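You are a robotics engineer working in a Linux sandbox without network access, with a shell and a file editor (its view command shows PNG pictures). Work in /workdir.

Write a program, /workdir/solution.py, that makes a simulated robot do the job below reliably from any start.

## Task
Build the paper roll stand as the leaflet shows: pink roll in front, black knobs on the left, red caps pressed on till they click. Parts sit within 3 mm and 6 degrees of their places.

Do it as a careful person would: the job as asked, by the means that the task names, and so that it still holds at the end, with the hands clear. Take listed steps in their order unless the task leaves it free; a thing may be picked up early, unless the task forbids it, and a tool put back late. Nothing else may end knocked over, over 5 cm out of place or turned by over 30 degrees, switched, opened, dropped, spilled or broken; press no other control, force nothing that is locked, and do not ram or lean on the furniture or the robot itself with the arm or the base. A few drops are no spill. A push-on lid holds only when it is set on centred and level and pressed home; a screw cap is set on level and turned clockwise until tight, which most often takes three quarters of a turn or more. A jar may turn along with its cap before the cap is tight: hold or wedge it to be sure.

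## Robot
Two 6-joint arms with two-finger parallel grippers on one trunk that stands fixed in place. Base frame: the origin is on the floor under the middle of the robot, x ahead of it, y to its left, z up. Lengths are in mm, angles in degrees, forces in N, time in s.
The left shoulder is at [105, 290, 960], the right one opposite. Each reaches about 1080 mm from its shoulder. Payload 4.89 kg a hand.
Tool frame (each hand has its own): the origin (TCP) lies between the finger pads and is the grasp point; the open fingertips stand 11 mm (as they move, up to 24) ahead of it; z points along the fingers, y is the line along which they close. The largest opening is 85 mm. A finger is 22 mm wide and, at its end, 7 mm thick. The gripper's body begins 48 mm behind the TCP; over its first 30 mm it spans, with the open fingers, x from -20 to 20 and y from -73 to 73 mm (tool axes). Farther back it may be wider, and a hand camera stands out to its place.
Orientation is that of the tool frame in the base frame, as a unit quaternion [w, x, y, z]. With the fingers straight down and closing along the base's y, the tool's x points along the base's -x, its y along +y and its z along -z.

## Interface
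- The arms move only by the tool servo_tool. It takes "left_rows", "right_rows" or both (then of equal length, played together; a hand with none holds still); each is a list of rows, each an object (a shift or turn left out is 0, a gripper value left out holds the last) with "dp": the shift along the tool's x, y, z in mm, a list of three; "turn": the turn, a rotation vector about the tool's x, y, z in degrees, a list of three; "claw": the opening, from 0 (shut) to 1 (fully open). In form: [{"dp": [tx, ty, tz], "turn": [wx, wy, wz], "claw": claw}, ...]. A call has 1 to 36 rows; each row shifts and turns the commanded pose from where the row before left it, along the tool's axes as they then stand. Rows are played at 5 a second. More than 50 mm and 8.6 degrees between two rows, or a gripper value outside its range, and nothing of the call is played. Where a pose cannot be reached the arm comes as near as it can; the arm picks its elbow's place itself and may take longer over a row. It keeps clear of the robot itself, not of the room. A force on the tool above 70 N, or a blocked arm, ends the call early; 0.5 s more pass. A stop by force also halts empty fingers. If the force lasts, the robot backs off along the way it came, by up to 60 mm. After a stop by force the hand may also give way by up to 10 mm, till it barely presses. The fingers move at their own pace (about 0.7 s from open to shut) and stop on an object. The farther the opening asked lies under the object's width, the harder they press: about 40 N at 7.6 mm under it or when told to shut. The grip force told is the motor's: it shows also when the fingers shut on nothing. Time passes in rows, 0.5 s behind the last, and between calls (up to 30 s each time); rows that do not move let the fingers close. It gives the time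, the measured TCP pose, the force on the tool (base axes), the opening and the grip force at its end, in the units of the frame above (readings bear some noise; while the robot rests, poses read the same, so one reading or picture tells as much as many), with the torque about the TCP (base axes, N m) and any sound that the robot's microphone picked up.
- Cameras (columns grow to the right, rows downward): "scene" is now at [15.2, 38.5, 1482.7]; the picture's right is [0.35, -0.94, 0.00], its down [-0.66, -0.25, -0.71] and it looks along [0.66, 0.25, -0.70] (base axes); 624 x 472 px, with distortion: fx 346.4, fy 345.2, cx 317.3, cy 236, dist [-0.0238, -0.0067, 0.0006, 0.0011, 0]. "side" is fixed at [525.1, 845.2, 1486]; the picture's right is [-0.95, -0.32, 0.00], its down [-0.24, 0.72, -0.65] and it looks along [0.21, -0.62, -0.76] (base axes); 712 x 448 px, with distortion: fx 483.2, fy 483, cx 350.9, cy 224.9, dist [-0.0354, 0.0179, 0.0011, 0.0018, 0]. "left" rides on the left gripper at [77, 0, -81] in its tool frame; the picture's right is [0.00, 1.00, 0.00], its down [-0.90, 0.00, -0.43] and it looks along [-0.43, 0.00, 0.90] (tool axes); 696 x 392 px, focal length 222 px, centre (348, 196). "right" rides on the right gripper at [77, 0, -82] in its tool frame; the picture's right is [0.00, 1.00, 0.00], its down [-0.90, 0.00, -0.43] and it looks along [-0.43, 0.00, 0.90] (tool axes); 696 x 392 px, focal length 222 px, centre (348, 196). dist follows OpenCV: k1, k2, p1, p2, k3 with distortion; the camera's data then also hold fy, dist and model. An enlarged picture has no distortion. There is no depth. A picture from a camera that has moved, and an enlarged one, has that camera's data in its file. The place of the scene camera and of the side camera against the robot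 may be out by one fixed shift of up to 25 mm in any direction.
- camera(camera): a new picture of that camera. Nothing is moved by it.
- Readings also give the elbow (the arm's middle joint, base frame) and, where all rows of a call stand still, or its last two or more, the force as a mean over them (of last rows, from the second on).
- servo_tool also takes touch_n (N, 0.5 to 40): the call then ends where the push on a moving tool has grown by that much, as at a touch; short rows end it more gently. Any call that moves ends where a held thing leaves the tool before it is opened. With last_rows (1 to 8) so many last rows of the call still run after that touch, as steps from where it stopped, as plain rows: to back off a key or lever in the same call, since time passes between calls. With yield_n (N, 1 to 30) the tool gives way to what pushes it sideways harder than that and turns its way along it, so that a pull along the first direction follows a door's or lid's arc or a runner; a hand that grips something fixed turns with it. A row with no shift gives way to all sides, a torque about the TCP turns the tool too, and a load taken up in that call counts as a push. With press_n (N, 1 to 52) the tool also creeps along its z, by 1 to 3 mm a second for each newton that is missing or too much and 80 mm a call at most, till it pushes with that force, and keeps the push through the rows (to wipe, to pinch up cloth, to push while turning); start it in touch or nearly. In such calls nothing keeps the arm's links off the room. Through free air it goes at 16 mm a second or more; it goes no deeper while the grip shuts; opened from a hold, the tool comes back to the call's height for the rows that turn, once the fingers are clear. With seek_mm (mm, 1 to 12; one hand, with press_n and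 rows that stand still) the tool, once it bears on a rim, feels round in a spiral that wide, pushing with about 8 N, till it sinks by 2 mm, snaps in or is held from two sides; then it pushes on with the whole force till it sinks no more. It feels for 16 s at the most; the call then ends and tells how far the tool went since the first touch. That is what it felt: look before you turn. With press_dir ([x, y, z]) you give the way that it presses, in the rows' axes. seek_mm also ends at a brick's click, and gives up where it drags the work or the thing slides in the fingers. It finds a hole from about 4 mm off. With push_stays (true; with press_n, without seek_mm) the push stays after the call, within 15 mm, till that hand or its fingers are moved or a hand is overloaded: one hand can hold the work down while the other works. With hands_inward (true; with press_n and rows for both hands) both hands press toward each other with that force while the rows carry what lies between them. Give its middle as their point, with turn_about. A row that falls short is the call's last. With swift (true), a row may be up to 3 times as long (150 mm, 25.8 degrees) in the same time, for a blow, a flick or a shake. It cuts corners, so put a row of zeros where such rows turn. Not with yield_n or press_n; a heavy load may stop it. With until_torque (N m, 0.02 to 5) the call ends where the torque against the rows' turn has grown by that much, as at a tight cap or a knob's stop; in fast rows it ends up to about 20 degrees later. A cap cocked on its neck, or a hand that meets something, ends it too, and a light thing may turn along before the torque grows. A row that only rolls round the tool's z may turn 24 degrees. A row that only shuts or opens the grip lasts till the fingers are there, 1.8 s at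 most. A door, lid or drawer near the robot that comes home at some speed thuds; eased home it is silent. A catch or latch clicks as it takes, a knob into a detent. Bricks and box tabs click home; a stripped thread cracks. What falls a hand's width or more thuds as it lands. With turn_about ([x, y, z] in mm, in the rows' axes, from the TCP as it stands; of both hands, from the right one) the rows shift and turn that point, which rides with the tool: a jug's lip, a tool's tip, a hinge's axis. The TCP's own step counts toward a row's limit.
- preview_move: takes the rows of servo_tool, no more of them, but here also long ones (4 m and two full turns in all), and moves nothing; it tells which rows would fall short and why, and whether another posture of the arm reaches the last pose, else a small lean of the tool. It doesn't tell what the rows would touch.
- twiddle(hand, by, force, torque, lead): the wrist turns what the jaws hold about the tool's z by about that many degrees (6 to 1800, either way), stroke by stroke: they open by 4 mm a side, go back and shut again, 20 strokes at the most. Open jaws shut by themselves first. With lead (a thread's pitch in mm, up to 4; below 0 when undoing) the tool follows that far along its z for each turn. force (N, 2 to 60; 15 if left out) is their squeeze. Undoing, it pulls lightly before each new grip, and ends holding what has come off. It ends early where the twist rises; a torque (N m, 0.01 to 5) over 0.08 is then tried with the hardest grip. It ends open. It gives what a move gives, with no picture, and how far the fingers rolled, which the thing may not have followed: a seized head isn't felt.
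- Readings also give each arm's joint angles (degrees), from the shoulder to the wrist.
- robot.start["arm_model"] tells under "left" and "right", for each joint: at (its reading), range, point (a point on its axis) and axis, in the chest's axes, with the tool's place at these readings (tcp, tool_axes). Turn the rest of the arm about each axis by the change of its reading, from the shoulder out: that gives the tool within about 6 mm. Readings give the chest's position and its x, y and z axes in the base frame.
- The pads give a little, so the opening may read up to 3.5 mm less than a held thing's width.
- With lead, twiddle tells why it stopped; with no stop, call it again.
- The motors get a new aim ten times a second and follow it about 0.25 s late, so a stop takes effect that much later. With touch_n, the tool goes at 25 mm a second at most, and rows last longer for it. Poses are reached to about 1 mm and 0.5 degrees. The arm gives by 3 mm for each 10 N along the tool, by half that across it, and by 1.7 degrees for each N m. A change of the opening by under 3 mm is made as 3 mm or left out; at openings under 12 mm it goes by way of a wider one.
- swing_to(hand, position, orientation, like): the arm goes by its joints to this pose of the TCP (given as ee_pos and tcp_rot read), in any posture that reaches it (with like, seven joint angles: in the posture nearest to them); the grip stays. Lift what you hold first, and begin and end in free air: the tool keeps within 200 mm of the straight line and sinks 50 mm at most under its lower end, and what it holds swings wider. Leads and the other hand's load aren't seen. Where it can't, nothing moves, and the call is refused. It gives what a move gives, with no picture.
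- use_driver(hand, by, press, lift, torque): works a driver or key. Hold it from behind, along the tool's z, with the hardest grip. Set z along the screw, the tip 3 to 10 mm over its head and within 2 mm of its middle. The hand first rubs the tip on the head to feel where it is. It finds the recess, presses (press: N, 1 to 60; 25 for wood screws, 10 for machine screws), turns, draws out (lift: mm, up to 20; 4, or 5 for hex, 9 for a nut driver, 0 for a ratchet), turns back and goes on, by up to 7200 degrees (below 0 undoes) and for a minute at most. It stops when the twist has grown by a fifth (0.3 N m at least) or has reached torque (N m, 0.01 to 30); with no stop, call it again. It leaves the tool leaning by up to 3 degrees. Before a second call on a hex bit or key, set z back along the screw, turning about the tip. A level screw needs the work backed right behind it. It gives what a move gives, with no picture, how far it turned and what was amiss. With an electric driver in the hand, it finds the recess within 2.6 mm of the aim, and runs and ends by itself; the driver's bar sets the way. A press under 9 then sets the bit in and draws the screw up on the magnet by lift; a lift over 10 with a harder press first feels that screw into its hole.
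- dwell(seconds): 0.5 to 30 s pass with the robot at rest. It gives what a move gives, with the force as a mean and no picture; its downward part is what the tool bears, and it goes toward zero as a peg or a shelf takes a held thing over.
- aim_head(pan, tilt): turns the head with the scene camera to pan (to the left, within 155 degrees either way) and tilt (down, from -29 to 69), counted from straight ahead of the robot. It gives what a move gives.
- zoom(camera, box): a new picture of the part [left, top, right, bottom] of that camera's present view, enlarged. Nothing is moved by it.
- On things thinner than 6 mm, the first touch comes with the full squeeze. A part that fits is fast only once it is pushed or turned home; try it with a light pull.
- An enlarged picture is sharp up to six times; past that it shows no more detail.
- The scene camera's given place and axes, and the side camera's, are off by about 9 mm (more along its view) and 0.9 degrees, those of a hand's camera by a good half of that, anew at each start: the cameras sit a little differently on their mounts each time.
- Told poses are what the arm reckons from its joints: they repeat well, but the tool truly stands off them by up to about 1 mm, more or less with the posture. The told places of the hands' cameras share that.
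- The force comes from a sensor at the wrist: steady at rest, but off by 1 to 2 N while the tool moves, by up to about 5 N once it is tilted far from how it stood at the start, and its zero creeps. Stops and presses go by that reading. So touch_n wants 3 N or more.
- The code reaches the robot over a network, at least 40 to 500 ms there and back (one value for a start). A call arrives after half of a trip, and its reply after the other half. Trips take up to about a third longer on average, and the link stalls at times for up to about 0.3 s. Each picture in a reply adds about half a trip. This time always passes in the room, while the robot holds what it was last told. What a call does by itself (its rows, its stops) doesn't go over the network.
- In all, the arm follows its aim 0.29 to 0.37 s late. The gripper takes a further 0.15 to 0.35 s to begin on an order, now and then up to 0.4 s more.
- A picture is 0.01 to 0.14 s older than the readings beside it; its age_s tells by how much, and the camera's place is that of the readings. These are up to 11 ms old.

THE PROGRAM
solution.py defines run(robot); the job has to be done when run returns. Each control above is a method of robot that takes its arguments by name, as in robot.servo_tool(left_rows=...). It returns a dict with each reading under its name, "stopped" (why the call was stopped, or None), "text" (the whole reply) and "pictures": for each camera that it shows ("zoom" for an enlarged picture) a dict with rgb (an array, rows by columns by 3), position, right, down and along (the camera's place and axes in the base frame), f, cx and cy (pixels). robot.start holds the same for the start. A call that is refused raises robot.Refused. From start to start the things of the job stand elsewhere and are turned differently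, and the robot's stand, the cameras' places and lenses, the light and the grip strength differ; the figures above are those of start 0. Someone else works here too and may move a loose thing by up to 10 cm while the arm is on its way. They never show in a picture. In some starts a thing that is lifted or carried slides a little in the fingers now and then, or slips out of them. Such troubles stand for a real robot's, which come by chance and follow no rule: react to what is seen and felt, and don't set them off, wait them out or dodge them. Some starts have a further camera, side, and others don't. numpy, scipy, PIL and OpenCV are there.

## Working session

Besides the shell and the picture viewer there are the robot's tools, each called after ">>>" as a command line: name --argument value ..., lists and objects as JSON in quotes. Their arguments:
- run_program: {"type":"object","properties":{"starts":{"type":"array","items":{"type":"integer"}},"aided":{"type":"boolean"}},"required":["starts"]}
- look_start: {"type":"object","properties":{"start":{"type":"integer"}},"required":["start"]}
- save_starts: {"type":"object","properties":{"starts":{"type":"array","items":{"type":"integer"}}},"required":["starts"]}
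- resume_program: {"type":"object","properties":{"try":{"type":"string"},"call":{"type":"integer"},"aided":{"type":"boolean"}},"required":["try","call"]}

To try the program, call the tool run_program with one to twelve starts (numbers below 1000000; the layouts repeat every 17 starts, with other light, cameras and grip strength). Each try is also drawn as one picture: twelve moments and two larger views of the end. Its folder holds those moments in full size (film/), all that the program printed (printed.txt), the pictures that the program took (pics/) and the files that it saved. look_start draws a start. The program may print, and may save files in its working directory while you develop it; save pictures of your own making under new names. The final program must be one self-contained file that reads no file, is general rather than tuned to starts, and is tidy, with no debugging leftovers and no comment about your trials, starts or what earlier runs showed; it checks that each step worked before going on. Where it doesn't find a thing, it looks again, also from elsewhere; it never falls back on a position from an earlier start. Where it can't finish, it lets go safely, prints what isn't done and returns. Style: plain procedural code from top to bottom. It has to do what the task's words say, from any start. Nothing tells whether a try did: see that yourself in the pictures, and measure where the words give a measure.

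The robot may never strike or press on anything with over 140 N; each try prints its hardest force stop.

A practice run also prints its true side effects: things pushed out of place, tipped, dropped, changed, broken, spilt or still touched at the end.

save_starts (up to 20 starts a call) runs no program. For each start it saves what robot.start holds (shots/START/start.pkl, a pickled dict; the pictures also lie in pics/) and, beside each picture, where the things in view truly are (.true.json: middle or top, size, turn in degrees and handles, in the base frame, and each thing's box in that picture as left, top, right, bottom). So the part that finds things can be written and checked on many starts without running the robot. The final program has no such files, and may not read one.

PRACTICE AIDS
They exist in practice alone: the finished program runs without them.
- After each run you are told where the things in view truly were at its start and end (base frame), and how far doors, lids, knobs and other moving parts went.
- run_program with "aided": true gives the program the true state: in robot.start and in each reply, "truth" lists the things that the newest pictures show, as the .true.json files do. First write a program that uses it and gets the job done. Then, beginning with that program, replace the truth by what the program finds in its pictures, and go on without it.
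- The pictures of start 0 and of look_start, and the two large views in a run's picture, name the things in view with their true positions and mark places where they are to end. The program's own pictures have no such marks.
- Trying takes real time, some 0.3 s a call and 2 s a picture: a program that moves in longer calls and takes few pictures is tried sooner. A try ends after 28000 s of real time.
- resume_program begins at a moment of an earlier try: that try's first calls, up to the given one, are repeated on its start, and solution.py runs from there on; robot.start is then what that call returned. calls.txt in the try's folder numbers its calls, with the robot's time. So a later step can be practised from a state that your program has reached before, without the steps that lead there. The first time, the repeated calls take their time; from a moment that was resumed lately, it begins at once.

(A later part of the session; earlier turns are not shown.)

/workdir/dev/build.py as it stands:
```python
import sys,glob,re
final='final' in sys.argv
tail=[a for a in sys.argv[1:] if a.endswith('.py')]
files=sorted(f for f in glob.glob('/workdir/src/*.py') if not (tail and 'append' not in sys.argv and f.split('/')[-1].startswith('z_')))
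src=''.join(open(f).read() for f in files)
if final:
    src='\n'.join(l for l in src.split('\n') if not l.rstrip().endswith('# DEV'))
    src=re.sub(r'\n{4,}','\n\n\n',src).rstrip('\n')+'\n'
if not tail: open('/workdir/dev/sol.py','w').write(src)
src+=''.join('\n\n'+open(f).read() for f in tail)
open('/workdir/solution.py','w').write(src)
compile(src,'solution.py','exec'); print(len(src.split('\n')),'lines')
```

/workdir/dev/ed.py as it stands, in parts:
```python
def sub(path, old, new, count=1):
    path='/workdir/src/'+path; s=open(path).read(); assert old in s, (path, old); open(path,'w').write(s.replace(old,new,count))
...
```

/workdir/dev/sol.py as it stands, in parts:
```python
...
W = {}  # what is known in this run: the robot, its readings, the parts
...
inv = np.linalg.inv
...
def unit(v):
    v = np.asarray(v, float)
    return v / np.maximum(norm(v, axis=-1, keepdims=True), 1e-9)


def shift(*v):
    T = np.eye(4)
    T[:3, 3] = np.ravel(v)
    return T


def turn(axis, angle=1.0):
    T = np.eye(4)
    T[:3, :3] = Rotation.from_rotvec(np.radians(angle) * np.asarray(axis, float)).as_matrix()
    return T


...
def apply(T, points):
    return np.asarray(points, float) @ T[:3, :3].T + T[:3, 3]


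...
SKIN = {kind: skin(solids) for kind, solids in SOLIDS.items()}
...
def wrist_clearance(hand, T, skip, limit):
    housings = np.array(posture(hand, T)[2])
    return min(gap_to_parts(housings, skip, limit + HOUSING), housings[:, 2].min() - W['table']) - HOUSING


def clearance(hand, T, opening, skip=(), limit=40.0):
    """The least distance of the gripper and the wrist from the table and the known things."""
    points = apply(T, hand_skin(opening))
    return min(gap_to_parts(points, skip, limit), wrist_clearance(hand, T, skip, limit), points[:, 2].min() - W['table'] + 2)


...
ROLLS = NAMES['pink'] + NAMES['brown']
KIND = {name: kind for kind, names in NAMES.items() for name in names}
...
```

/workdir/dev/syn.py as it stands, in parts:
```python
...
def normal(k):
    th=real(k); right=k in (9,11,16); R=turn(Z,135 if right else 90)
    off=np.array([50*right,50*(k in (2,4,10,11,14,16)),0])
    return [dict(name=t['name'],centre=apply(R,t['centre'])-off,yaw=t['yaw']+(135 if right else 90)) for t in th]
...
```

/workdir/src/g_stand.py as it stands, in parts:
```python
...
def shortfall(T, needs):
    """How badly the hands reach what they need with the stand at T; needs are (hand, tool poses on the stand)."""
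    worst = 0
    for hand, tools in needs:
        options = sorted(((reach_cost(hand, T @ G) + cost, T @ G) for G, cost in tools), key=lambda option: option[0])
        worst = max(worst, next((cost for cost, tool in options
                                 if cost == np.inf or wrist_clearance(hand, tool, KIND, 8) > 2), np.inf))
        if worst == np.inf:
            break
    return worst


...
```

```bash
cd /workdir; sed -n '/^\[218/,/^\[282/p' runs/031_start145/log.txt | sed 's/  */ /g' | cut -c1-170 | head -50; sed -n '/^\[8[0-6][0-9]/p' runs/031_start113/log.txt | sed 's/  */ /g' | cut -c1-220 | head -30;  sed -n '/^\[8[0-9][0-9]/p' runs/031_start112/log.txt | sed 's/  */ /g' | grep -v "press \[\|left {}\|stand \["| cut -c1-170 | head -30
```

```text
[218|97] stand [ 0.72 -1.81 0.08] [-0.11 0.14 0.77] 0.79 view 28
[218|97] stand [ 0.36 12.02 0.05] [0.9 0.22 0.84] 0.31 view 28
[218|97] stand [ 0.56 -10.58 -0.17] [0.47 0.31 1.1 ] 0.33 view 28
[218|97] TEST away done [30.89 -1.78 -0.4 ] 0.33
[218|97] grip bar 1 180 none
[218|97] grip bar 1 0 none
[218|97] grip bar 2 180 none
[218|97] grip bar 2 0 none
[218|97] grip bar 2 180 none
[218|97] grip bar 2 0 none
[218|97] grip bar 2 0 none
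[218|97] grip bar 2 0 none
[218|97] TROUBLE neither hand can take bar 2 where it is to go
[231|100] stand [ 0.23 -0.26 -0.13] [-0.16 0.08 -0.04] 0.79 view 29
[231|100] stand [-0.38 13.99 -0.35] [0.85 0.59 0.03] 0.32 view 29
[231|100] stand [ 0.19 -13.87 -0.25] [-0.53 0.1 0.01] 0.3 view 29
[237|104] track bar 1 [0.03 0.42 0.02] [-0. -0. 0.01] 0.83 view 30
[237|104] search bar 2 [ 625.81 -352.83 738.91] up [0. 0. 1.] [0.96 0.83 0.79 0.72 0.71 0.55 0.42 0.36 0.3 0.26]
[245|108] search bar 2 [ 625.94 -352.59 738.91] up [0. 0. 1.] [0.92 0.92 0.92 0.92 0.88 0.8 0.69 0.69 0.67 0.62]
[245|108] grip bar 2 174 0.46 [ 0. 0. 28.84] z [ 0. 0. -1.] room 6.59 6.59
[245|108] grip bar 2 0 none
[245|108] grip bar 1 180 none
[245|108] grip bar 1 0 none
[245|108] grip bar 2 180 none
[245|108] grip bar 2 0 none
[245|108] grip bar 2 180 none
[245|108] grip bar 2 0 none
[245|108] grip bar 2 0 none
[245|108] grip bar 2 0 none
[245|108] TROUBLE neither hand can take bar 2 where it is to go
[268|111] stand [-0.09 -0.17 0.27] [-0.14 0.09 -0.07] 0.77 view 34
[268|111] stand [-0.55 13.59 0.08] [0.6 0.53 0.07] 0.3 view 34
[268|111] stand [ -0.6 -13.89 0.01] [-0.53 0.5 0.11] 0.28 view 34
[273|115] track bar 1 [ 0.06 -0.15 -0.01] [ 0. 0. -0.01] 0.83 view 35
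[273|115] search bar 2 [ 625.95 -352.81 738.99] up [0. 0. 1.] [0.93 0.93 0.76 0.55 0.38 0.33 0.32 0.26 0.24 0.23]
[282|119] search bar 2 [ 625.75 -352.82 738.99] up [0. 0. 1.] [0.84 0.84 0.84 0.77 0.76 0.67 0.67 0.67 0.61 0.61]
[804|338] right {'touch_n': 6} [ 744.5 -353.5 841.3] F [1.2 2.9 1.2] w 0.0 
[812|342] stand [-0.24 0.59 -0.35] [ 0.09 -0.12 0.05] 0.78 view 75
[812|342] stand [ 0.04 14.58 -0.44] [ 1.14 -0.28 -0.03] 0.34 view 75
[812|342] stand [ -1.04 -11.61 0.3 ] [0.76 0.71 1.04] 0.26 view 75
[815|344] stand [ 0. -0.39 0.53] [-0.03 0.01 -0.01] 0.83 view 76
[815|344] stand [-0.2 8.47 0.13] [-1.25 0.1 -0.69] 0.25 view 76
[815|344] stand [ 0.22 -12.16 0.83] [-0.7 -0.18 -0.11] 0.29 view 76
[815|344] track brown roll [ 2.56 0.12 -0.1 ] [0. 0. 0.] 0.93 view 75
[815|344] track spindle 1 [ 0.89 0.07 -0.13] [0. 0. 0.] 0.78 view 75
[815|344] misfits {'brown roll': 3.1, 'spindle 1': 2.0}
[815|344] grip cap 1 1912 7.8 [27.21 0. 11.14] z [-0.72 0.26 -0.64] room 3.91 1.14
[815|344] grip cap 1 0 none
[819|345] grip cap 1 1912 7.8 [27.21 0. 11.14] z [-0.72 0.26 -0.64] room 3.91 1.14
[823|347] track cap 1 [ 0. -1.07 -1.2 ] [-0. 0. -0.] 0.81 view 77
[828|349] right {'touch_n': 6} [ 487. -632.7 766.6] F [ 1.5 -4.2 1.1] w 34.4 
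[831|350] closed 25.9 F [ 1.3 -4.4 1.3] 35.5
[833|351] lifted cap 1 F [ 1.3 -4.6 0.3] [0.37, 0.09, -0.43]
[836|352] right {} [ 602.3 -685.1 805.6] F [0.3 0.8 1.5] w 14.8 stopped in row 16 (right hand): the held thing left the tool; the commanded pose is now the measured one
[836|352] TEST TROUBLE t_cap cap 1 slipped out of the fingers
[845|357] stand [-0.23 -0.19 0.02] [-0.2 0.12 0.05] 0.8 view 78
[845|357] stand [-0.34 13.17 -0.15] [1.5 0.32 0.09] 0.32 view 78
[845|357] stand [ -0.81 -13.78 -0.12] [-0.78 0.71 -0.21] 0.27 view 78
[852|361] track cap 2 [ 0. 0.28 -0.03] [-0. -0. -0.] 0.77 view 79
[852|361] search cap 1 [ 657.41 -647.8 739.33] up [1. 0. 0.] [0.78 0.62 0.45 0.44 0.43 0.43 0.23]
[862|365] search cap 1 [ 657.19 -647.99 739.33] up [1. 0. 0.] [0.74 0.73 0.73 0.73 0.72 0.72 0.71 0.71 0.71 0.71]
[862|365] grip cap 1 151 0.61 [28.84 0. 6.91] z [ 0.6 0.22 -0.77] room 5.84 5.84
[862|365] grip cap 1 0 none
[862|365] grip cap 1 723 0.56 [28.84 0. 6.91] z [ 0.6 0.22 -0.77] room 5.84 5.84
[866|366] grip cap 1 723 0.56 [28.84 0. 6.91] z [ 0.6 0.22 -0.77] room 5.84 5.84
[809|350] grip cap 2 385 2.52 [28.84 0. 6.91] z [ 0.49 -0.41 -0.77] room 5.84 5.84
[813|352] track cap 2 [ 0. 0.53 -0.84] [-0. 0. -0.] 0.89 view 82
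[818|354] right {'touch_n': 6} [780.3 -84.6 769.3] F [ 0.1 0.1 -0.9] w 35.9 
[821|355] closed 26.0 F [ 0.3 0.1 -1.1] 38.9
[823|356] lifted cap 2 F [ 0.1 0.5 -1.3] [-0.13, -0.06, -0.05]
[828|359] in hand cap 2 [ 0.02 -0. -0.97] [0. 0.19 0. ] 0.93 view 84
[837|361] left {'touch_n': 6} [927.2 368.5 840.6] F [ 2.6 -1.9 -0.7] w 0.0 
[841|363] right {'touch_n': 8} [909.6 102.7 830.1] F [ 1.3 -0.6 -2.4] w 26.0 
[861|377] grip cap 1 0 none
[861|377] grip cap 1 129 15.39 [-5.21 0. 13.84] z [ 0.68 -0.36 -0.64] room 5.73 3.84
[861|377] grip cap 1 72 14.41 [-5.21 0. 13.84] z [ 0.76 -0.1 -0.64] room 5.73 3.84
[868|378] grip cap 1 129 15.39 [-5.21 0. 13.84] z [ 0.68 -0.36 -0.64] room 5.73 3.84
[877|382] track cap 1 [ 0. 0.08 -0.46] [-0. 0. -0.] 0.86 view 85
[882|384] left {'touch_n': 6} [766.6 38.8 766.2] F [ 3.6 0.2 -0.9] w 35.9 
[885|385] closed 26.0 F [ 3.6 0.3 -0.9] 39.8
[887|386] lifted cap 1 F [ 3.7 -0.3 -1.1] [-0.09, 0.36, -0.25]
[893|388] in hand cap 1 [ 0.77 -0. -2.35] [ 0. -0.66 -0. ] 0.89 view 86
[897|390] left {'touch_n': 4} [758.8 51.2 765.8] F [ 3.2 -2.7 1.1] w 26.0 stopped in row 5 (left hand): the force on the tool changed by as much as was asked
```

```bash
cd /workdir; cat > /tmp/e3.py <<'E'
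import sys; sys.path.insert(0,'/workdir/dev')
from ed import *
sub('g_stand.py',"wrist_clearance(hand, tool, KIND, 8) > 2), np.inf))","clearance(hand, tool, 20, KIND, 8) > 2), np.inf))")
E
python /tmp/e3.py; python dev/build.py; OMP_NUM_THREADS=1 timeout 570 python dev/dry.py; grep -n "wrist_clearance" src/*.py; cat dev/dry2.py
```

```text
2485 lines
0 left built 10 drags 0 t 539 cpu 26 ok
1 left built 10 drags 0 t 534 cpu 25 ok
2 left built 10 drags 4 t 707 cpu 42 ok
3 left built 10 drags 0 t 541 cpu 33 ok
4 left built 10 drags 0 t 541 cpu 33 ok
5 left built 10 drags 0 t 529 cpu 27 ok
6 left built 10 drags 0 t 529 cpu 34 ok
7 left built 10 drags 1 t 562 cpu 31 ok
8 left built 10 drags 0 t 541 cpu 28 ok
9 right built 10 drags 1 t 553 cpu 48 ok
10 left built 10 drags 1 t 569 cpu 33 ok
11 right built 10 drags 3 t 630 cpu 44 ok
12 left built 10 drags 2 t 636 cpu 41 ok
13 left built 10 drags 0 t 537 cpu 28 ok
14 left built 10 drags 0 t 535 cpu 30 ok
15 left built 10 drags 0 t 526 cpu 24 ok
16 right built 10 drags 1 t 565 cpu 51 ok
src/b_motion.py:51:def wrist_clearance(hand, T, skip, limit):
src/b_motion.py:59:    return min(gap_to_parts(points, skip, limit), wrist_clearance(hand, T, skip, limit), points[:, 2].min() - W['table'] + 2)
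"""dry runs with a part knocked over or moved: python dev/dry2.py mode n"""
import sys; sys.path.insert(0,'/workdir/dev')
import dry, sol
from sol import *
mode=sys.argv[1]
orig=dry.fake_survey
def free(n): 
    p=apply(pose_of(n),SKIN[KIND[n]]); return gap_to_parts(p,[n,'leaflet','things on the left'],5)>0.5 and beyond_table(middle_of(n)[None])<40
def upset(seed):
    r=np.random.default_rng(seed)
    def f(k,move):
        orig(k,move)
        n={'side':'side %d','cap':'cap %d','capmove':'cap %d','capup':'cap %d','bar':'bar %d','barup':'bar %d','spindle':'spindle %d','sidemove':'side %d','barmove':'bar %d','roll':'%s'}[mode]
        n=n%(ROLLS[seed%2] if mode=='roll' else 1+seed%2); T0=pose_of(n)
        for i in range(500):
            d=r.uniform(-70,70,2); c=middle_of(n) if i==0 else c
            if mode=='side': T=shift(*d*.6,0)@T0@turn(Z,r.uniform(-30,30)+180*r.integers(2))@LIES['side'][1][0]
            elif mode=='cap': T=shift(*(c[:2]+d),740)@turn(Z,r.uniform(0,360))@LIES['cap'][1][0]
            elif mode=='capup': T=shift(*(c[:2]+d),740)@LIES['cap'][2][0]
            elif mode=='bar': T=shift(*d*.4,0)@T0@turn(Z,r.uniform(-15,15)+180*r.integers(2))@LIES['bar'][1][0]
            elif mode=='barup': T=shift(*d*.4,0)@T0@turn(Z,r.uniform(-15,15))@LIES['bar'][2][0]
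            elif mode=='spindle': T=shift(*(T0[:2,3]+1.4*d),740)@turn(Z,heading(T0[:,0])+r.uniform(-30,30))@LIES['spindle'][1][0]
            elif mode=='roll': T=shift(*(c[:2]+2*d),766)@turn(Z,heading(T0[:,0])+r.uniform(-30,30))
            else: T=shift(*d,0)@T0@turn(X if mode=='capmove' else Z,r.uniform(-15,15))
            W['parts'][n]['T']=T
            if free(n): break
        else: W['parts'][n]['T']=T0; log('NOT UPSET')
        log('upset',n,pose_of(n)[:3,3],pose_of(n)[:3,2],pose_of(n)[:3,0])
    return f
def one(seed):
    dry.fake_survey=upset(seed); return dry.dry(seed%17,tag=f'{mode}{seed}')
if __name__=='__main__':
    from multiprocessing import Pool
    ks=range(int(sys.argv[2])) if len(sys.argv)==3 and not sys.argv[2].startswith('=') else [int(a.lstrip('=')) for a in sys.argv[2:]]
    with Pool(2) as p:
        for l in p.imap(one,ks): print(l,flush=True)
```

```bash
cd /workdir; python - <<'E'
s=open('dev/dry2.py').read()
s=s.replace("'roll':'%s'}[mode]","'roll':'%s','base':'%s'}[mode]").replace("n=n%(ROLLS[seed%2] if mode=='roll' else 1+seed%2)","n=n%(ROLLS[seed%2] if mode=='roll' else 'base' if mode=='base' else 1+seed%2)")
s=s.replace("            elif mode=='roll':","            elif mode=='base':\n                d=r.uniform(30,100)*unit(r.normal(size=2))\n                T=shift(*d,0)@T0@turn(Z,r.uniform(-5,5))\n                if apply(inv(W['table frame'])@T,SKIN['base'])[:,1].max()>165: continue\n            elif mode=='roll':")
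open('dev/dry2.py','w').write(s)
E
OMP_NUM_THREADS=1 timeout 580 python dev/dry2.py base 17
```

```text
base0 left built 10 drags 0 t 546 cpu 26 ok
base1 left built 10 drags 1 t 558 cpu 24 ok
base2 left built 10 drags 4 t 701 cpu 44 ok
base3 left built 10 drags 1 t 563 cpu 29 ok
base4 left built 10 drags 1 t 622 cpu 35 ok
base5 left built 10 drags 1 t 539 cpu 30 ok
base6 left built 10 drags 0 t 532 cpu 25 ok
base7 left built 10 drags 1 t 600 cpu 32 ok
base8 left built 10 drags 1 t 565 cpu 29 ok
base9 right built 10 drags 2 t 564 cpu 47 ok
base10 left built 10 drags 1 t 566 cpu 33 ok
base11 right built 10 drags 3 t 611 cpu 39 ok
base12 left built 10 drags 3 t 713 cpu 48 ok
base13 left built 10 drags 1 t 565 cpu 28 ok
base14 left built 10 drags 1 t 553 cpu 31 ok
base15 left built 10 drags 0 t 538 cpu 24 ok
base16 right built 10 drags 2 t 583 cpu 56 ok
```

>>> run_program --starts '[144,146,147,149,150,152,153,155,158,160,162,165]'

```text
start 144: the program ran to its end; ended at 705 s after 340 calls; force stops 0; side effects: none; picture: runs/032_start144/film.png
truly, at the start (base frame, mm): roll stand base middle [824.0, 207.0, 752.0], turned -85.0 degrees; slotted side middle [744.0, 38.0, 787.0], turned -96.0 degrees; notched bar middle [636.0, 196.0, 751.0], turned -92.0 degrees; slotted side middle [722.0, -12.0, 787.0], turned -89.0 degrees; notched bar middle [679.0, 231.0, 751.0], turned -87.0 degrees; pink bag paper roll middle [866.0, 483.0, 775.0], turned -120.0 degrees; spindle middle [644.0, 473.0, 762.0], turned -5.0 degrees; brown bag paper roll middle [828.0, 418.0, 775.0], turned -120.0 degrees; spindle middle [692.0, 469.0, 762.0], turned 176.0 degrees; spindle cap middle [677.0, -106.0, 751.0], turned 84.0 degrees; spindle cap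 middle [885.0, -19.0, 751.0], turned -10.0 degrees; blue sleeve middle [667.0, -245.0, 774.0], turned -90.0 degrees; spindle rest middle [668.0, 471.0, 751.0], turned -4.0 degrees; pink sleeve middle [755.0, -245.0, 774.0], turned -90.0 degrees; plain tube middle [667.0, -330.0, 787.0], turned -90.0 degrees; plain tube middle [755.0, -330.0, 787.0], turned -90.0 degrees
truly, at the end (base frame, mm): roll stand base middle [824.0, 207.0, 752.0], turned -85.0 degrees; slotted side middle [817.0, 289.0, 797.0], turned -85.0 degrees; notched bar middle [754.0, 200.0, 786.0], turned -84.0 degrees; slotted side middle [833.0, 124.0, 797.0], turned -85.0 degrees; notched bar middle [895.0, 214.0, 786.0], turned -85.0 degrees; pink bag paper roll middle [791.0, 202.0, 824.0], turned -174.0 degrees; spindle middle [790.0, 208.0, 826.0], turned 6.0 degrees; brown bag paper roll middle [859.0, 210.0, 824.0], turned -174.0 degrees; spindle middle [859.0, 215.0, 826.0], turned 6.0 degrees; spindle cap middle [801.0, 99.0, 826.0], turned 6.0 degrees; spindle cap middle [869.0, 105.0, 826.0], turned 6.0 degrees; paper roll stand leaflet middle [1071.0, 356.0, 873.0], turned -91.0 degrees; roll cradle middle [847.0, 451.0, 750.0], turned -120.0 degrees; plain tube middle [667.0, -330.0, 787.0], turned -90.0 degrees; pink sleeve middle [755.0, -245.0, 774.0], turned -90.0 degrees; green sleeve middle [843.0, -245.0, 774.0], turned -90.0 degrees
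The stand is built.

start 146: the program ran to its end; ended at 862 s after 381 calls; force stops 0; side effects: none; picture: runs/032_start146/film.png
truly, at the start (base frame, mm): roll stand base middle [903.0, 218.0, 752.0], turned -98.0 degrees; slotted side middle [849.0, 53.0, 787.0], turned -82.0 degrees; notched bar middle [692.0, 170.0, 751.0], turned -88.0 degrees; slotted side middle [788.0, -11.0, 787.0], turned -91.0 degrees; notched bar middle [749.0, 267.0, 751.0], turned -95.0 degrees; pink bag paper roll middle [908.0, 526.0, 775.0], turned -91.0 degrees; spindle middle [742.0, 511.0, 762.0], turned 4.0 degrees; brown bag paper roll middle [906.0, 451.0, 775.0], turned -91.0 degrees; spindle middle [790.0, 515.0, 762.0], turned -175.0 degrees; spindle cap middle [797.0, -122.0, 751.0], turned -68.0 degrees; spindle cap middle [932.0, -58.0, 751.0], turned -161.0 degrees; blue sleeve middle [717.0, -245.0, 774.0], turned -90.0 degrees; spindle rest middle [766.0, 513.0, 751.0], turned 4.0 degrees; pink sleeve middle [805.0, -245.0, 774.0], turned -90.0 degrees; plain tube middle [717.0, -330.0, 787.0], turned -90.0 degrees
truly, at the end (base frame, mm): roll stand base middle [884.0, 236.0, 752.0], turned -96.0 degrees; slotted side middle [893.0, 319.0, 797.0], turned -96.0 degrees; notched bar middle [814.0, 243.0, 786.0], turned 84.0 degrees; slotted side middle [876.0, 154.0, 797.0], turned -96.0 degrees; notched bar middle [955.0, 229.0, 786.0], turned -96.0 degrees; pink bag paper roll middle [851.0, 240.0, 824.0], turned 174.0 degrees; spindle middle [851.0, 244.0, 826.0], turned 174.0 degrees; brown bag paper roll middle [918.0, 233.0, 824.0], turned 174.0 degrees; spindle middle [918.0, 237.0, 826.0], turned 174.0 degrees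; spindle cap middle [840.0, 134.0, 826.0], turned 174.0 degrees; spindle cap middle [907.0, 128.0, 826.0], turned 174.0 degrees; paper roll stand leaflet middle [1189.0, 217.0, 873.0], turned -83.0 degrees; roll cradle middle [907.0, 489.0, 750.0], turned -91.0 degrees; spindle rest middle [767.0, 513.0, 751.0], turned 4.0 degrees; pink sleeve middle [805.0, -245.0, 774.0], turned -90.0 degrees; plain tube middle [717.0, -330.0, 787.0], turned -90.0 degrees
The stand is built.

start 147: the program ran to its end; ended at 976 s after 431 calls; force stops 0; side effects: none; picture: runs/032_start147/film.png
truly, at the start (base frame, mm): roll stand base middle [763.0, -521.0, 752.0], turned -45.0 degrees; slotted side middle [590.0, -590.0, 787.0], turned -148.0 degrees; notched bar middle [544.0, -431.0, 751.0], turned -127.0 degrees; slotted side middle [511.0, -595.0, 787.0], turned -135.0 degrees; notched bar middle [652.0, -415.0, 751.0], turned -142.0 degrees; pink bag paper roll middle [968.0, -376.0, 775.0], turned -142.0 degrees; spindle middle [806.0, -206.0, 762.0], turned -53.0 degrees; brown bag paper roll middle [909.0, -422.0, 775.0], turned -142.0 degrees; spindle middle [836.0, -245.0, 762.0], turned 128.0 degrees; spindle cap middle [477.0, -629.0, 751.0], turned -135.0 degrees; spindle cap middle [510.0, -670.0, 751.0], turned 92.0 degrees; spindle rest middle [821.0, -226.0, 751.0], turned -53.0 degrees; blue sleeve middle [298.0, -716.0, 774.0], turned -135.0 degrees; pink sleeve middle [361.0, -778.0, 774.0], turned -135.0 degrees; plain tube middle [238.0, -776.0, 787.0], turned -135.0 degrees
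truly, at the end (base frame, mm): roll stand base middle [661.0, -463.0, 752.0], turned -106.0 degrees; slotted side middle [684.0, -383.0, 797.0], turned -106.0 degrees; notched bar middle [728.0, -482.0, 786.0], turned 74.0 degrees; slotted side middle [637.0, -542.0, 797.0], turned -106.0 degrees; notched bar middle [592.0, -443.0, 786.0], turned 74.0 degrees; pink bag paper roll middle [628.0, -453.0, 824.0], turned 164.0 degrees; spindle middle [628.0, -451.0, 826.0], turned -16.0 degrees; brown bag paper roll middle [693.0, -472.0, 824.0], turned 164.0 degrees; spindle middle [694.0, -469.0, 826.0], turned -16.0 degrees; spindle cap middle [597.0, -557.0, 826.0], turned 164.0 degrees; spindle cap middle [663.0, -574.0, 826.0], turned 164.0 degrees; blue sleeve middle [298.0, -716.0, 774.0], turned -135.0 degrees; spindle rest middle [821.0, -226.0, 751.0], turned -53.0 degrees; pink sleeve middle [361.0, -778.0, 774.0], turned -135.0 degrees
The stand is built.

start 149: the program ran to its end; ended at 908 s after 362 calls; force stops 0; side effects: none; picture: runs/032_start149/film.png
truly, at the start (base frame, mm): roll stand base middle [867.0, 220.0, 752.0], turned -93.0 degrees; slotted side middle [773.0, 51.0, 787.0], turned -84.0 degrees; notched bar middle [638.0, 193.0, 751.0], turned -82.0 degrees; slotted side middle [753.0, -1.0, 787.0], turned -94.0 degrees; notched bar middle [716.0, 228.0, 751.0], turned -86.0 degrees; pink bag paper roll middle [870.0, 472.0, 775.0], turned -93.0 degrees; spindle middle [689.0, 478.0, 762.0], turned -9.0 degrees; brown bag paper roll middle [867.0, 397.0, 775.0], turned -93.0 degrees; spindle middle [737.0, 470.0, 762.0], turned 172.0 degrees; spindle cap middle [634.0, -87.0, 751.0], turned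 -105.0 degrees; spindle cap middle [773.0, -73.0, 751.0], turned 26.0 degrees; blue sleeve middle [667.0, -245.0, 774.0], turned -90.0 degrees; spindle rest middle [713.0, 474.0, 751.0], turned -9.0 degrees; pink sleeve middle [755.0, -245.0, 774.0], turned -90.0 degrees; plain tube middle [667.0, -330.0, 787.0], turned -90.0 degrees; plain tube middle [755.0, -330.0, 787.0], turned -90.0 degrees
truly, at the end (base frame, mm): roll stand base middle [867.0, 220.0, 752.0], turned -93.0 degrees; slotted side middle [871.0, 302.0, 797.0], turned -93.0 degrees; notched bar middle [797.0, 223.0, 786.0], turned -93.0 degrees; slotted side middle [863.0, 137.0, 797.0], turned -93.0 degrees; notched bar middle [938.0, 215.0, 786.0], turned -93.0 degrees; pink bag paper roll middle [833.0, 220.0, 824.0], turned 177.0 degrees; spindle middle [833.0, 225.0, 826.0], turned -3.0 degrees; brown bag paper roll middle [901.0, 217.0, 824.0], turned 177.0 degrees; spindle middle [901.0, 221.0, 826.0], turned -3.0 degrees; spindle cap middle [828.0, 115.0, 826.0], turned 177.0 degrees; spindle cap middle [895.0, 111.0, 826.0], turned -3.0 degrees; spindle rest middle [714.0, 474.0, 751.0], turned -9.0 degrees; roll cradle middle [869.0, 434.0, 750.0], turned -92.0 degrees; plain tube middle [667.0, -330.0, 787.0], turned -90.0 degrees; blue sleeve middle [667.0, -245.0, 774.0], turned -90.0 degrees
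The stand is built.

start 150: the program ran to its end; ended at 840 s after 339 calls; force stops 0; side effects: none; picture: runs/032_start150/film.png
truly, at the start (base frame, mm): roll stand base middle [889.0, 197.0, 752.0], turned -88.0 degrees; slotted side middle [796.0, 35.0, 787.0], turned -90.0 degrees; notched bar middle [697.0, 188.0, 751.0], turned -90.0 degrees; slotted side middle [824.0, -13.0, 787.0], turned -89.0 degrees; notched bar middle [742.0, 173.0, 751.0], turned -94.0 degrees; pink bag paper roll middle [893.0, 490.0, 775.0], turned -63.0 degrees; spindle middle [723.0, 491.0, 762.0], turned -2.0 degrees; brown bag paper roll middle [927.0, 423.0, 775.0], turned -63.0 degrees; spindle middle [771.0, 489.0, 762.0], turned 179.0 degrees; spindle cap middle [700.0, -31.0, 751.0], turned -113.0 degrees; spindle cap middle [885.0, -93.0, 751.0], turned 99.0 degrees; blue sleeve middle [717.0, -245.0, 774.0], turned -90.0 degrees; plain tube middle [717.0, -330.0, 787.0], turned -90.0 degrees; pink sleeve middle [805.0, -245.0, 774.0], turned -90.0 degrees; spindle rest middle [747.0, 490.0, 751.0], turned -2.0 degrees; plain tube middle [805.0, -330.0, 787.0], turned -90.0 degrees
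truly, at the end (base frame, mm): roll stand base middle [889.0, 197.0, 752.0], turned -88.0 degrees; slotted side middle [886.0, 280.0, 797.0], turned -88.0 degrees; notched bar middle [819.0, 194.0, 786.0], turned -88.0 degrees; slotted side middle [893.0, 114.0, 797.0], turned -88.0 degrees; notched bar middle [961.0, 200.0, 786.0], turned 93.0 degrees; pink bag paper roll middle [856.0, 194.0, 824.0], turned -178.0 degrees; spindle middle [856.0, 200.0, 826.0], turned -178.0 degrees; brown bag paper roll middle [924.0, 199.0, 824.0], turned -178.0 degrees; spindle middle [924.0, 202.0, 826.0], turned -178.0 degrees; spindle cap middle [928.0, 92.0, 826.0], turned -178.0 degrees; spindle cap middle [861.0, 90.0, 826.0], turned 2.0 degrees; pink sleeve middle [805.0, -245.0, 774.0], turned -90.0 degrees; green sleeve middle [893.0, -245.0, 774.0], turned -90.0 degrees; blue sleeve middle [717.0, -245.0, 774.0], turned -90.0 degrees; roll cradle middle [910.0, 456.0, 750.0], turned -63.0 degrees; paper roll stand leaflet middle [1194.0, 293.0, 873.0], turned -84.0 degrees
The stand is built.

start 152: the program ran to its end; ended at 1234 s after 491 calls; force stops 0; side effects: none; picture: runs/032_start152/film.png
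truly, at the start (base frame, mm): roll stand base middle [748.0, -498.0, 752.0], turned -133.0 degrees; slotted side middle [612.0, -614.0, 787.0], turned -128.0 degrees; notched bar middle [624.0, -335.0, 751.0], turned -137.0 degrees; slotted side middle [525.0, -622.0, 787.0], turned -134.0 degrees; notched bar middle [603.0, -457.0, 751.0], turned -133.0 degrees; pink bag paper roll middle [1011.0, -367.0, 775.0], turned -148.0 degrees; spindle middle [871.0, -195.0, 762.0], turned -29.0 degrees; brown bag paper roll middle [947.0, -407.0, 775.0], turned -148.0 degrees; spindle middle [913.0, -218.0, 762.0], turned 152.0 degrees; spindle cap middle [462.0, -725.0, 751.0], turned -101.0 degrees; spindle cap middle [547.0, -754.0, 751.0], turned -139.0 degrees; blue sleeve middle [298.0, -716.0, 774.0], turned -135.0 degrees; pink sleeve middle [361.0, -778.0, 774.0], turned -135.0 degrees; plain tube middle [238.0, -776.0, 787.0], turned -135.0 degrees; green sleeve middle [423.0, -840.0, 774.0], turned -135.0 degrees; plain tube middle [301.0, -838.0, 787.0], turned -135.0 degrees
truly, at the end (base frame, mm): roll stand base middle [664.0, -420.0, 752.0], turned -133.0 degrees; slotted side middle [720.0, -359.0, 797.0], turned -133.0 degrees; notched bar middle [612.0, -372.0, 786.0], turned 47.0 degrees; slotted side middle [607.0, -481.0, 797.0], turned -133.0 degrees; notched bar middle [715.0, -468.0, 786.0], turned -133.0 degrees; pink bag paper roll middle [638.0, -397.0, 824.0], turned 137.0 degrees; spindle middle [642.0, -394.0, 826.0], turned 137.0 degrees; brown bag paper roll middle [689.0, -443.0, 824.0], turned 137.0 degrees; spindle middle [692.0, -440.0, 826.0], turned 137.0 degrees; spindle cap middle [567.0, -474.0, 826.0], turned 137.0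 degrees; spindle cap middle [617.0, -521.0, 826.0], turned 137.0 degrees; paper roll stand leaflet middle [812.0, -748.0, 873.0], turned -137.0 degrees; pink sleeve middle [361.0, -778.0, 774.0], turned -135.0 degrees; blue sleeve middle [298.0, -716.0, 774.0], turned -135.0 degrees; green sleeve middle [423.0, -840.0, 774.0], turned -135.0 degrees
build_in: bar 2 slipped out of the fingers
build_in: bar 2 slipped out of the fingers
build_in: bar 2 slipped out of the fingers
hang_rolls: brown roll slipped out of the fingers
The stand is built.

start 153: the program ran to its end; ended at 957 s after 402 calls; force stops 0; side effects: none; picture: runs/032_start153/film.png
truly, at the start (base frame, mm): roll stand base middle [820.0, 215.0, 752.0], turned -91.0 degrees; slotted side middle [798.0, 38.0, 787.0], turned -98.0 degrees; notched bar middle [661.0, 184.0, 751.0], turned -91.0 degrees; slotted side middle [732.0, -10.0, 787.0], turned -90.0 degrees; notched bar middle [692.0, 220.0, 751.0], turned -90.0 degrees; pink bag paper roll middle [880.0, 499.0, 775.0], turned -114.0 degrees; spindle middle [652.0, 503.0, 762.0], turned 9.0 degrees; brown bag paper roll middle [849.0, 431.0, 775.0], turned -114.0 degrees; spindle middle [699.0, 511.0, 762.0], turned -170.0 degrees; spindle cap middle [680.0, -65.0, 751.0], turned -75.0 degrees; spindle cap middle [860.0, -48.0, 751.0], turned 64.0 degrees; spindle rest middle [675.0, 507.0, 751.0], turned 10.0 degrees; blue sleeve middle [667.0, -245.0, 774.0], turned -90.0 degrees; pink sleeve middle [755.0, -245.0, 774.0], turned -90.0 degrees; plain tube middle [667.0, -330.0, 787.0], turned -90.0 degrees; plain tube middle [755.0, -330.0, 787.0], turned -90.0 degrees
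truly, at the end (base frame, mm): roll stand base middle [820.0, 215.0, 752.0], turned -91.0 degrees; slotted side middle [821.0, 298.0, 797.0], turned -91.0 degrees; notched bar middle [749.0, 216.0, 786.0], turned -91.0 degrees; slotted side middle [819.0, 132.0, 797.0], turned -91.0 degrees; notched bar middle [891.0, 214.0, 786.0], turned -91.0 degrees; pink bag paper roll middle [786.0, 215.0, 824.0], turned 179.0 degrees; spindle middle [786.0, 219.0, 826.0], turned -1.0 degrees; brown bag paper roll middle [854.0, 214.0, 824.0], turned 179.0 degrees; spindle middle [854.0, 219.0, 826.0], turned -1.0 degrees; spindle cap middle [784.0, 109.0, 826.0], turned 179.0 degrees; spindle cap middle [852.0, 109.0, 826.0], turned -1.0 degrees; paper roll stand leaflet middle [1077.0, 161.0, 873.0], turned -96.0 degrees; plain tube middle [667.0, -330.0, 787.0], turned -90.0 degrees; roll cradle middle [865.0, 466.0, 750.0], turned -114.0 degrees; pink sleeve middle [755.0, -245.0, 774.0], turned -90.0 degrees; blue sleeve middle [667.0, -245.0, 774.0], turned -90.0 degrees
build_in: bar 2 slipped out of the fingers
The stand is built.

start 155: the program ran to its end; ended at 972 s after 418 calls; force stops 0; side effects: none; picture: runs/032_start155/film.png
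truly, at the start (base frame, mm): roll stand base middle [911.0, 187.0, 752.0], turned 0.0 degrees; slotted side middle [832.0, 25.0, 787.0], turned -90.0 degrees; notched bar middle [681.0, 123.0, 751.0], turned -92.0 degrees; slotted side middle [782.0, -10.0, 787.0], turned -90.0 degrees; notched bar middle [735.0, 189.0, 751.0], turned -97.0 degrees; pink bag paper roll middle [902.0, 508.0, 775.0], turned -97.0 degrees; spindle middle [735.0, 453.0, 762.0], turned -1.0 degrees; brown bag paper roll middle [893.0, 434.0, 775.0], turned -97.0 degrees; spindle middle [783.0, 452.0, 762.0], turned 180.0 degrees; spindle cap middle [712.0, -85.0, 751.0], turned 149.0 degrees; spindle cap middle [872.0, -76.0, 751.0], turned 67.0 degrees; blue sleeve middle [717.0, -245.0, 774.0], turned -90.0 degrees; spindle rest middle [759.0, 452.0, 751.0], turned -1.0 degrees; plain tube middle [717.0, -330.0, 787.0], turned -90.0 degrees; pink sleeve middle [805.0, -245.0, 774.0], turned -90.0 degrees; plain tube middle [805.0, -330.0, 787.0], turned -90.0 degrees
truly, at the end (base frame, mm): roll stand base middle [836.0, 178.0, 752.0], turned -75.0 degrees; slotted side middle [815.0, 258.0, 797.0], turned 105.0 degrees; notched bar middle [768.0, 160.0, 786.0], turned -75.0 degrees; slotted side middle [857.0, 98.0, 797.0], turned 105.0 degrees; notched bar middle [905.0, 196.0, 786.0], turned -75.0 degrees; pink bag paper roll middle [804.0, 168.0, 824.0], turned -165.0 degrees; spindle middle [802.0, 174.0, 826.0], turned -165.0 degrees; brown bag paper roll middle [870.0, 185.0, 824.0], turned -165.0 degrees; spindle middle [868.0, 191.0, 826.0], turned 15.0 degrees; spindle cap middle [830.0, 68.0, 826.0], turned 15.0 degrees; spindle cap middle [896.0, 85.0, 826.0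], turned 15.0 degrees; paper roll stand leaflet middle [1177.0, 161.0, 873.0], turned -98.0 degrees; green sleeve middle [893.0, -245.0, 774.0], turned -90.0 degrees; pink sleeve middle [805.0, -245.0, 774.0], turned -90.0 degrees; blue sleeve middle [717.0, -245.0, 774.0], turned -90.0 degrees; plain tube middle [893.0, -330.0, 787.0], turned -90.0 degrees
build_in: the fingers met something on their way to bar 1
The stand is built.

start 158: the program ran to its end; ended at 828 s after 337 calls; force stops 0; side effects: none; picture: runs/032_start158/film.png
truly, at the start (base frame, mm): roll stand base middle [843.0, 213.0, 752.0], turned -83.0 degrees; slotted side middle [709.0, 38.0, 787.0], turned -91.0 degrees; notched bar middle [625.0, 230.0, 751.0], turned -88.0 degrees; slotted side middle [749.0, -24.0, 787.0], turned -89.0 degrees; notched bar middle [692.0, 248.0, 751.0], turned -91.0 degrees; pink bag paper roll middle [851.0, 496.0, 775.0], turned -101.0 degrees; spindle middle [662.0, 492.0, 762.0], turned 7.0 degrees; brown bag paper roll middle [837.0, 423.0, 775.0], turned -101.0 degrees; spindle middle [710.0, 499.0, 762.0], turned -172.0 degrees; spindle cap middle [690.0, -74.0, 751.0], turned 104.0 degrees; spindle cap middle [874.0, -49.0, 751.0], turned 24.0 degrees; blue sleeve middle [667.0, -245.0, 774.0], turned -90.0 degrees; pink sleeve middle [755.0, -245.0, 774.0], turned -90.0 degrees; plain tube middle [667.0, -330.0, 787.0], turned -90.0 degrees; spindle rest middle [686.0, 496.0, 751.0], turned 8.0 degrees; plain tube middle [755.0, -330.0, 787.0], turned -90.0 degrees
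truly, at the end (base frame, mm): roll stand base middle [843.0, 213.0, 752.0], turned -83.0 degrees; slotted side middle [833.0, 295.0, 797.0], turned -83.0 degrees; notched bar middle [774.0, 203.0, 786.0], turned -83.0 degrees; slotted side middle [855.0, 130.0, 797.0], turned -83.0 degrees; notched bar middle [915.0, 221.0, 786.0], turned -83.0 degrees; pink bag paper roll middle [811.0, 207.0, 824.0], turned -173.0 degrees; spindle middle [810.0, 213.0, 826.0], turned 7.0 degrees; brown bag paper roll middle [878.0, 217.0, 824.0], turned -173.0 degrees; spindle middle [878.0, 220.0, 826.0], turned -173.0 degrees; spindle cap middle [824.0, 103.0, 826.0], turned 7.0 degrees; spindle cap middle [892.0, 111.0, 826.0], turned 7.0 degrees; plain tube middle [667.0, -330.0, 787.0], turned -90.0 degrees; roll cradle middle [844.0, 460.0, 750.0], turned -101.0 degrees; paper roll stand leaflet middle [1097.0, 228.0, 873.0], turned -95.0 degrees; spindle rest middle [685.0, 495.0, 751.0], turned 8.0 degrees; blue sleeve middle [667.0, -245.0, 774.0], turned -90.0 degrees
The stand is built.

start 160: the program ran to its end; ended at 904 s after 394 calls; force stops 0; side effects: none; picture: runs/032_start160/film.png
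truly, at the start (base frame, mm): roll stand base middle [876.0, 218.0, 752.0], turned -98.0 degrees; slotted side middle [764.0, 53.0, 787.0], turned -95.0 degrees; notched bar middle [654.0, 245.0, 751.0], turned -94.0 degrees; slotted side middle [747.0, -26.0, 787.0], turned -88.0 degrees; notched bar middle [699.0, 225.0, 751.0], turned -94.0 degrees; pink bag paper roll middle [937.0, 499.0, 775.0], turned -104.0 degrees; spindle middle [687.0, 492.0, 762.0], turned 13.0 degrees; brown bag paper roll middle [919.0, 426.0, 775.0], turned -104.0 degrees; spindle middle [734.0, 503.0, 762.0], turned -166.0 degrees; spindle cap middle [690.0, -102.0, 751.0], turned -75.0 degrees; spindle cap middle [890.0, 16.0, 751.0], turned -102.0 degrees; blue sleeve middle [667.0, -245.0, 774.0], turned -90.0 degrees; spindle rest middle [711.0, 498.0, 751.0], turned 13.0 degrees; pink sleeve middle [755.0, -245.0, 774.0], turned -90.0 degrees; plain tube middle [667.0, -330.0, 787.0], turned -90.0 degrees; green sleeve middle [843.0, -245.0, 774.0], turned -90.0 degrees
truly, at the end (base frame, mm): roll stand base middle [857.0, 219.0, 752.0], turned -101.0 degrees; slotted side middle [872.0, 301.0, 797.0], turned -101.0 degrees; notched bar middle [787.0, 232.0, 786.0], turned 79.0 degrees; slotted side middle [842.0, 138.0, 797.0], turned -101.0 degrees; notched bar middle [927.0, 207.0, 786.0], turned 79.0 degrees; pink bag paper roll middle [824.0, 224.0, 824.0], turned 170.0 degrees; spindle middle [825.0, 229.0, 826.0], turned -10.0 degrees; brown bag paper roll middle [891.0, 213.0, 824.0], turned 169.0 degrees; spindle middle [892.0, 217.0, 826.0], turned -11.0 degrees; spindle cap middle [805.0, 121.0, 826.0], turned 169.0 degrees; spindle cap middle [871.0,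 108.0, 826.0], turned 169.0 degrees; plain tube middle [667.0, -330.0, 787.0], turned -90.0 degrees; spindle rest middle [712.0, 498.0, 751.0], turned 13.0 degrees; blue sleeve middle [667.0, -245.0, 774.0], turned -90.0 degrees
press_cap: the grip missed
press_cap: cap 1 is not where it was
The stand is built.

start 162: the program ran to its end; ended at 861 s after 377 calls; force stops 0; side effects: none; picture: runs/032_start162/film.png
truly, at the start (base frame, mm): roll stand base middle [699.0, -476.0, 752.0], turned -134.0 degrees; slotted side middle [555.0, -552.0, 787.0], turned -138.0 degrees; notched bar middle [648.0, -252.0, 751.0], turned -127.0 degrees; slotted side middle [548.0, -645.0, 787.0], turned -152.0 degrees; notched bar middle [626.0, -353.0, 751.0], turned -141.0 degrees; pink bag paper roll middle [935.0, -337.0, 775.0], turned -123.0 degrees; spindle middle [848.0, -153.0, 762.0], turned -38.0 degrees; brown bag paper roll middle [894.0, -400.0, 775.0], turned -123.0 degrees; spindle middle [886.0, -183.0, 762.0], turned 143.0 degrees; spindle cap middle [367.0, -630.0, 751.0], turned 12.0 degrees; spindle cap middle [483.0, -713.0, 751.0], turned -29.0 degrees; blue sleeve middle [263.0, -680.0, 774.0], turned -135.0 degrees; pink sleeve middle [325.0, -742.0, 774.0], turned -135.0 degrees; green sleeve middle [387.0, -805.0, 774.0], turned -135.0 degrees; plain tube middle [265.0, -803.0, 787.0], turned -135.0 degrees
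truly, at the end (base frame, mm): roll stand base middle [630.0, -426.0, 752.0], turned -134.0 degrees; slotted side middle [687.0, -366.0, 797.0], turned -134.0 degrees; notched bar middle [578.0, -376.0, 786.0], turned -134.0 degrees; slotted side middle [572.0, -485.0, 797.0], turned -134.0 degrees; notched bar middle [681.0, -475.0, 786.0], turned -134.0 degrees; pink bag paper roll middle [605.0, -403.0, 824.0], turned 136.0 degrees; spindle middle [608.0, -400.0, 826.0], turned -44.0 degrees; brown bag paper roll middle [654.0, -450.0, 824.0], turned 136.0 degrees; spindle middle [657.0, -447.0, 826.0], turned 136.0 degrees; spindle cap middle [531.0, -479.0, 826.0], turned -44.0 degrees; spindle cap middle [581.0, -526.0, 826.0], turned -44.0 degrees; pink sleeve middle [325.0, -742.0, 774.0], turned -135.0 degrees; blue sleeve middle [263.0, -680.0, 774.0], turned -135.0 degrees; green sleeve middle [387.0, -805.0, 774.0], turned -135.0 degrees; paper roll stand leaflet middle [846.0, -758.0, 873.0], turned -135.0 degrees; plain tube middle [265.0, -803.0, 787.0], turned -135.0 degrees
build_in: side 2 slipped out of the fingers
The stand is built.

start 165: the program ran to its end; ended at 1033 s after 432 calls; force stops 0; side effects: none; picture: runs/032_start165/film.png
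truly, at the start (base frame, mm): roll stand base middle [863.0, 204.0, 752.0], turned -3.0 degrees; slotted side middle [769.0, 36.0, 787.0], turned -85.0 degrees; notched bar middle [653.0, 201.0, 751.0], turned -91.0 degrees; slotted side middle [723.0, -18.0, 787.0], turned -85.0 degrees; notched bar middle [698.0, 227.0, 751.0], turned -83.0 degrees; pink bag paper roll middle [861.0, 463.0, 775.0], turned -81.0 degrees; spindle middle [686.0, 493.0, 762.0], turned 0.0 degrees; brown bag paper roll middle [873.0, 389.0, 775.0], turned -81.0 degrees; spindle middle [734.0, 493.0, 762.0], turned -179.0 degrees; spindle cap middle [677.0, -86.0, 751.0], turned -100.0 degrees; spindle cap middle [898.0, -40.0, 751.0], turned -90.0 degrees; spindle rest middle [710.0, 493.0, 751.0], turned 0.0 degrees; blue sleeve middle [667.0, -245.0, 774.0], turned -90.0 degrees; pink sleeve middle [755.0, -245.0, 774.0], turned -90.0 degrees; plain tube middle [667.0, -330.0, 787.0], turned -90.0 degrees; roll cradle middle [867.0, 426.0, 750.0], turned -81.0 degrees
truly, at the end (base frame, mm): roll stand base middle [807.0, 166.0, 752.0], turned -79.0 degrees; slotted side middle [791.0, 247.0, 797.0], turned 101.0 degrees; notched bar middle [737.0, 152.0, 786.0], turned -79.0 degrees; slotted side middle [823.0, 84.0, 797.0], turned 101.0 degrees; notched bar middle [877.0, 180.0, 786.0], turned -79.0 degrees; pink bag paper roll middle [774.0, 159.0, 824.0], turned -169.0 degrees; spindle middle [773.0, 163.0, 826.0], turned -169.0 degrees; brown bag paper roll middle [841.0, 171.0, 824.0], turned -169.0 degrees; spindle middle [840.0, 177.0, 826.0], turned -169.0 degrees; spindle cap middle [794.0, 56.0, 826.0], turned -169.0 degrees; spindle cap middle [862.0, 69.0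, 826.0], turned -169.0 degrees; green sleeve middle [843.0, -245.0, 774.0], turned -90.0 degrees; pink sleeve middle [755.0, -245.0, 774.0], turned -90.0 degrees; paper roll stand leaflet middle [1148.0, 162.0, 873.0], turned -80.0 degrees; blue sleeve middle [667.0, -245.0, 774.0], turned -90.0 degrees; plain tube middle [667.0, -330.0, 787.0], turned -90.0 degrees
hang_rolls: brown roll slipped out of the fingers
press_cap: cap 2 slipped out of the fingers
The stand is built.
```

```bash
cd /workdir; ls pics | head -50; ls runs | head -8; ls runs/001*/pics | head -20
```

```text
a.png
b.png
c.png
leaf.png
scenes0.png
scenes1.png
scenes2.png
002_start0
003_start0
004_start0
005_start0
005_start1
005_start5
005_start8
006_start17ls: cannot access 'runs/001*/pics': No such file or directory
```

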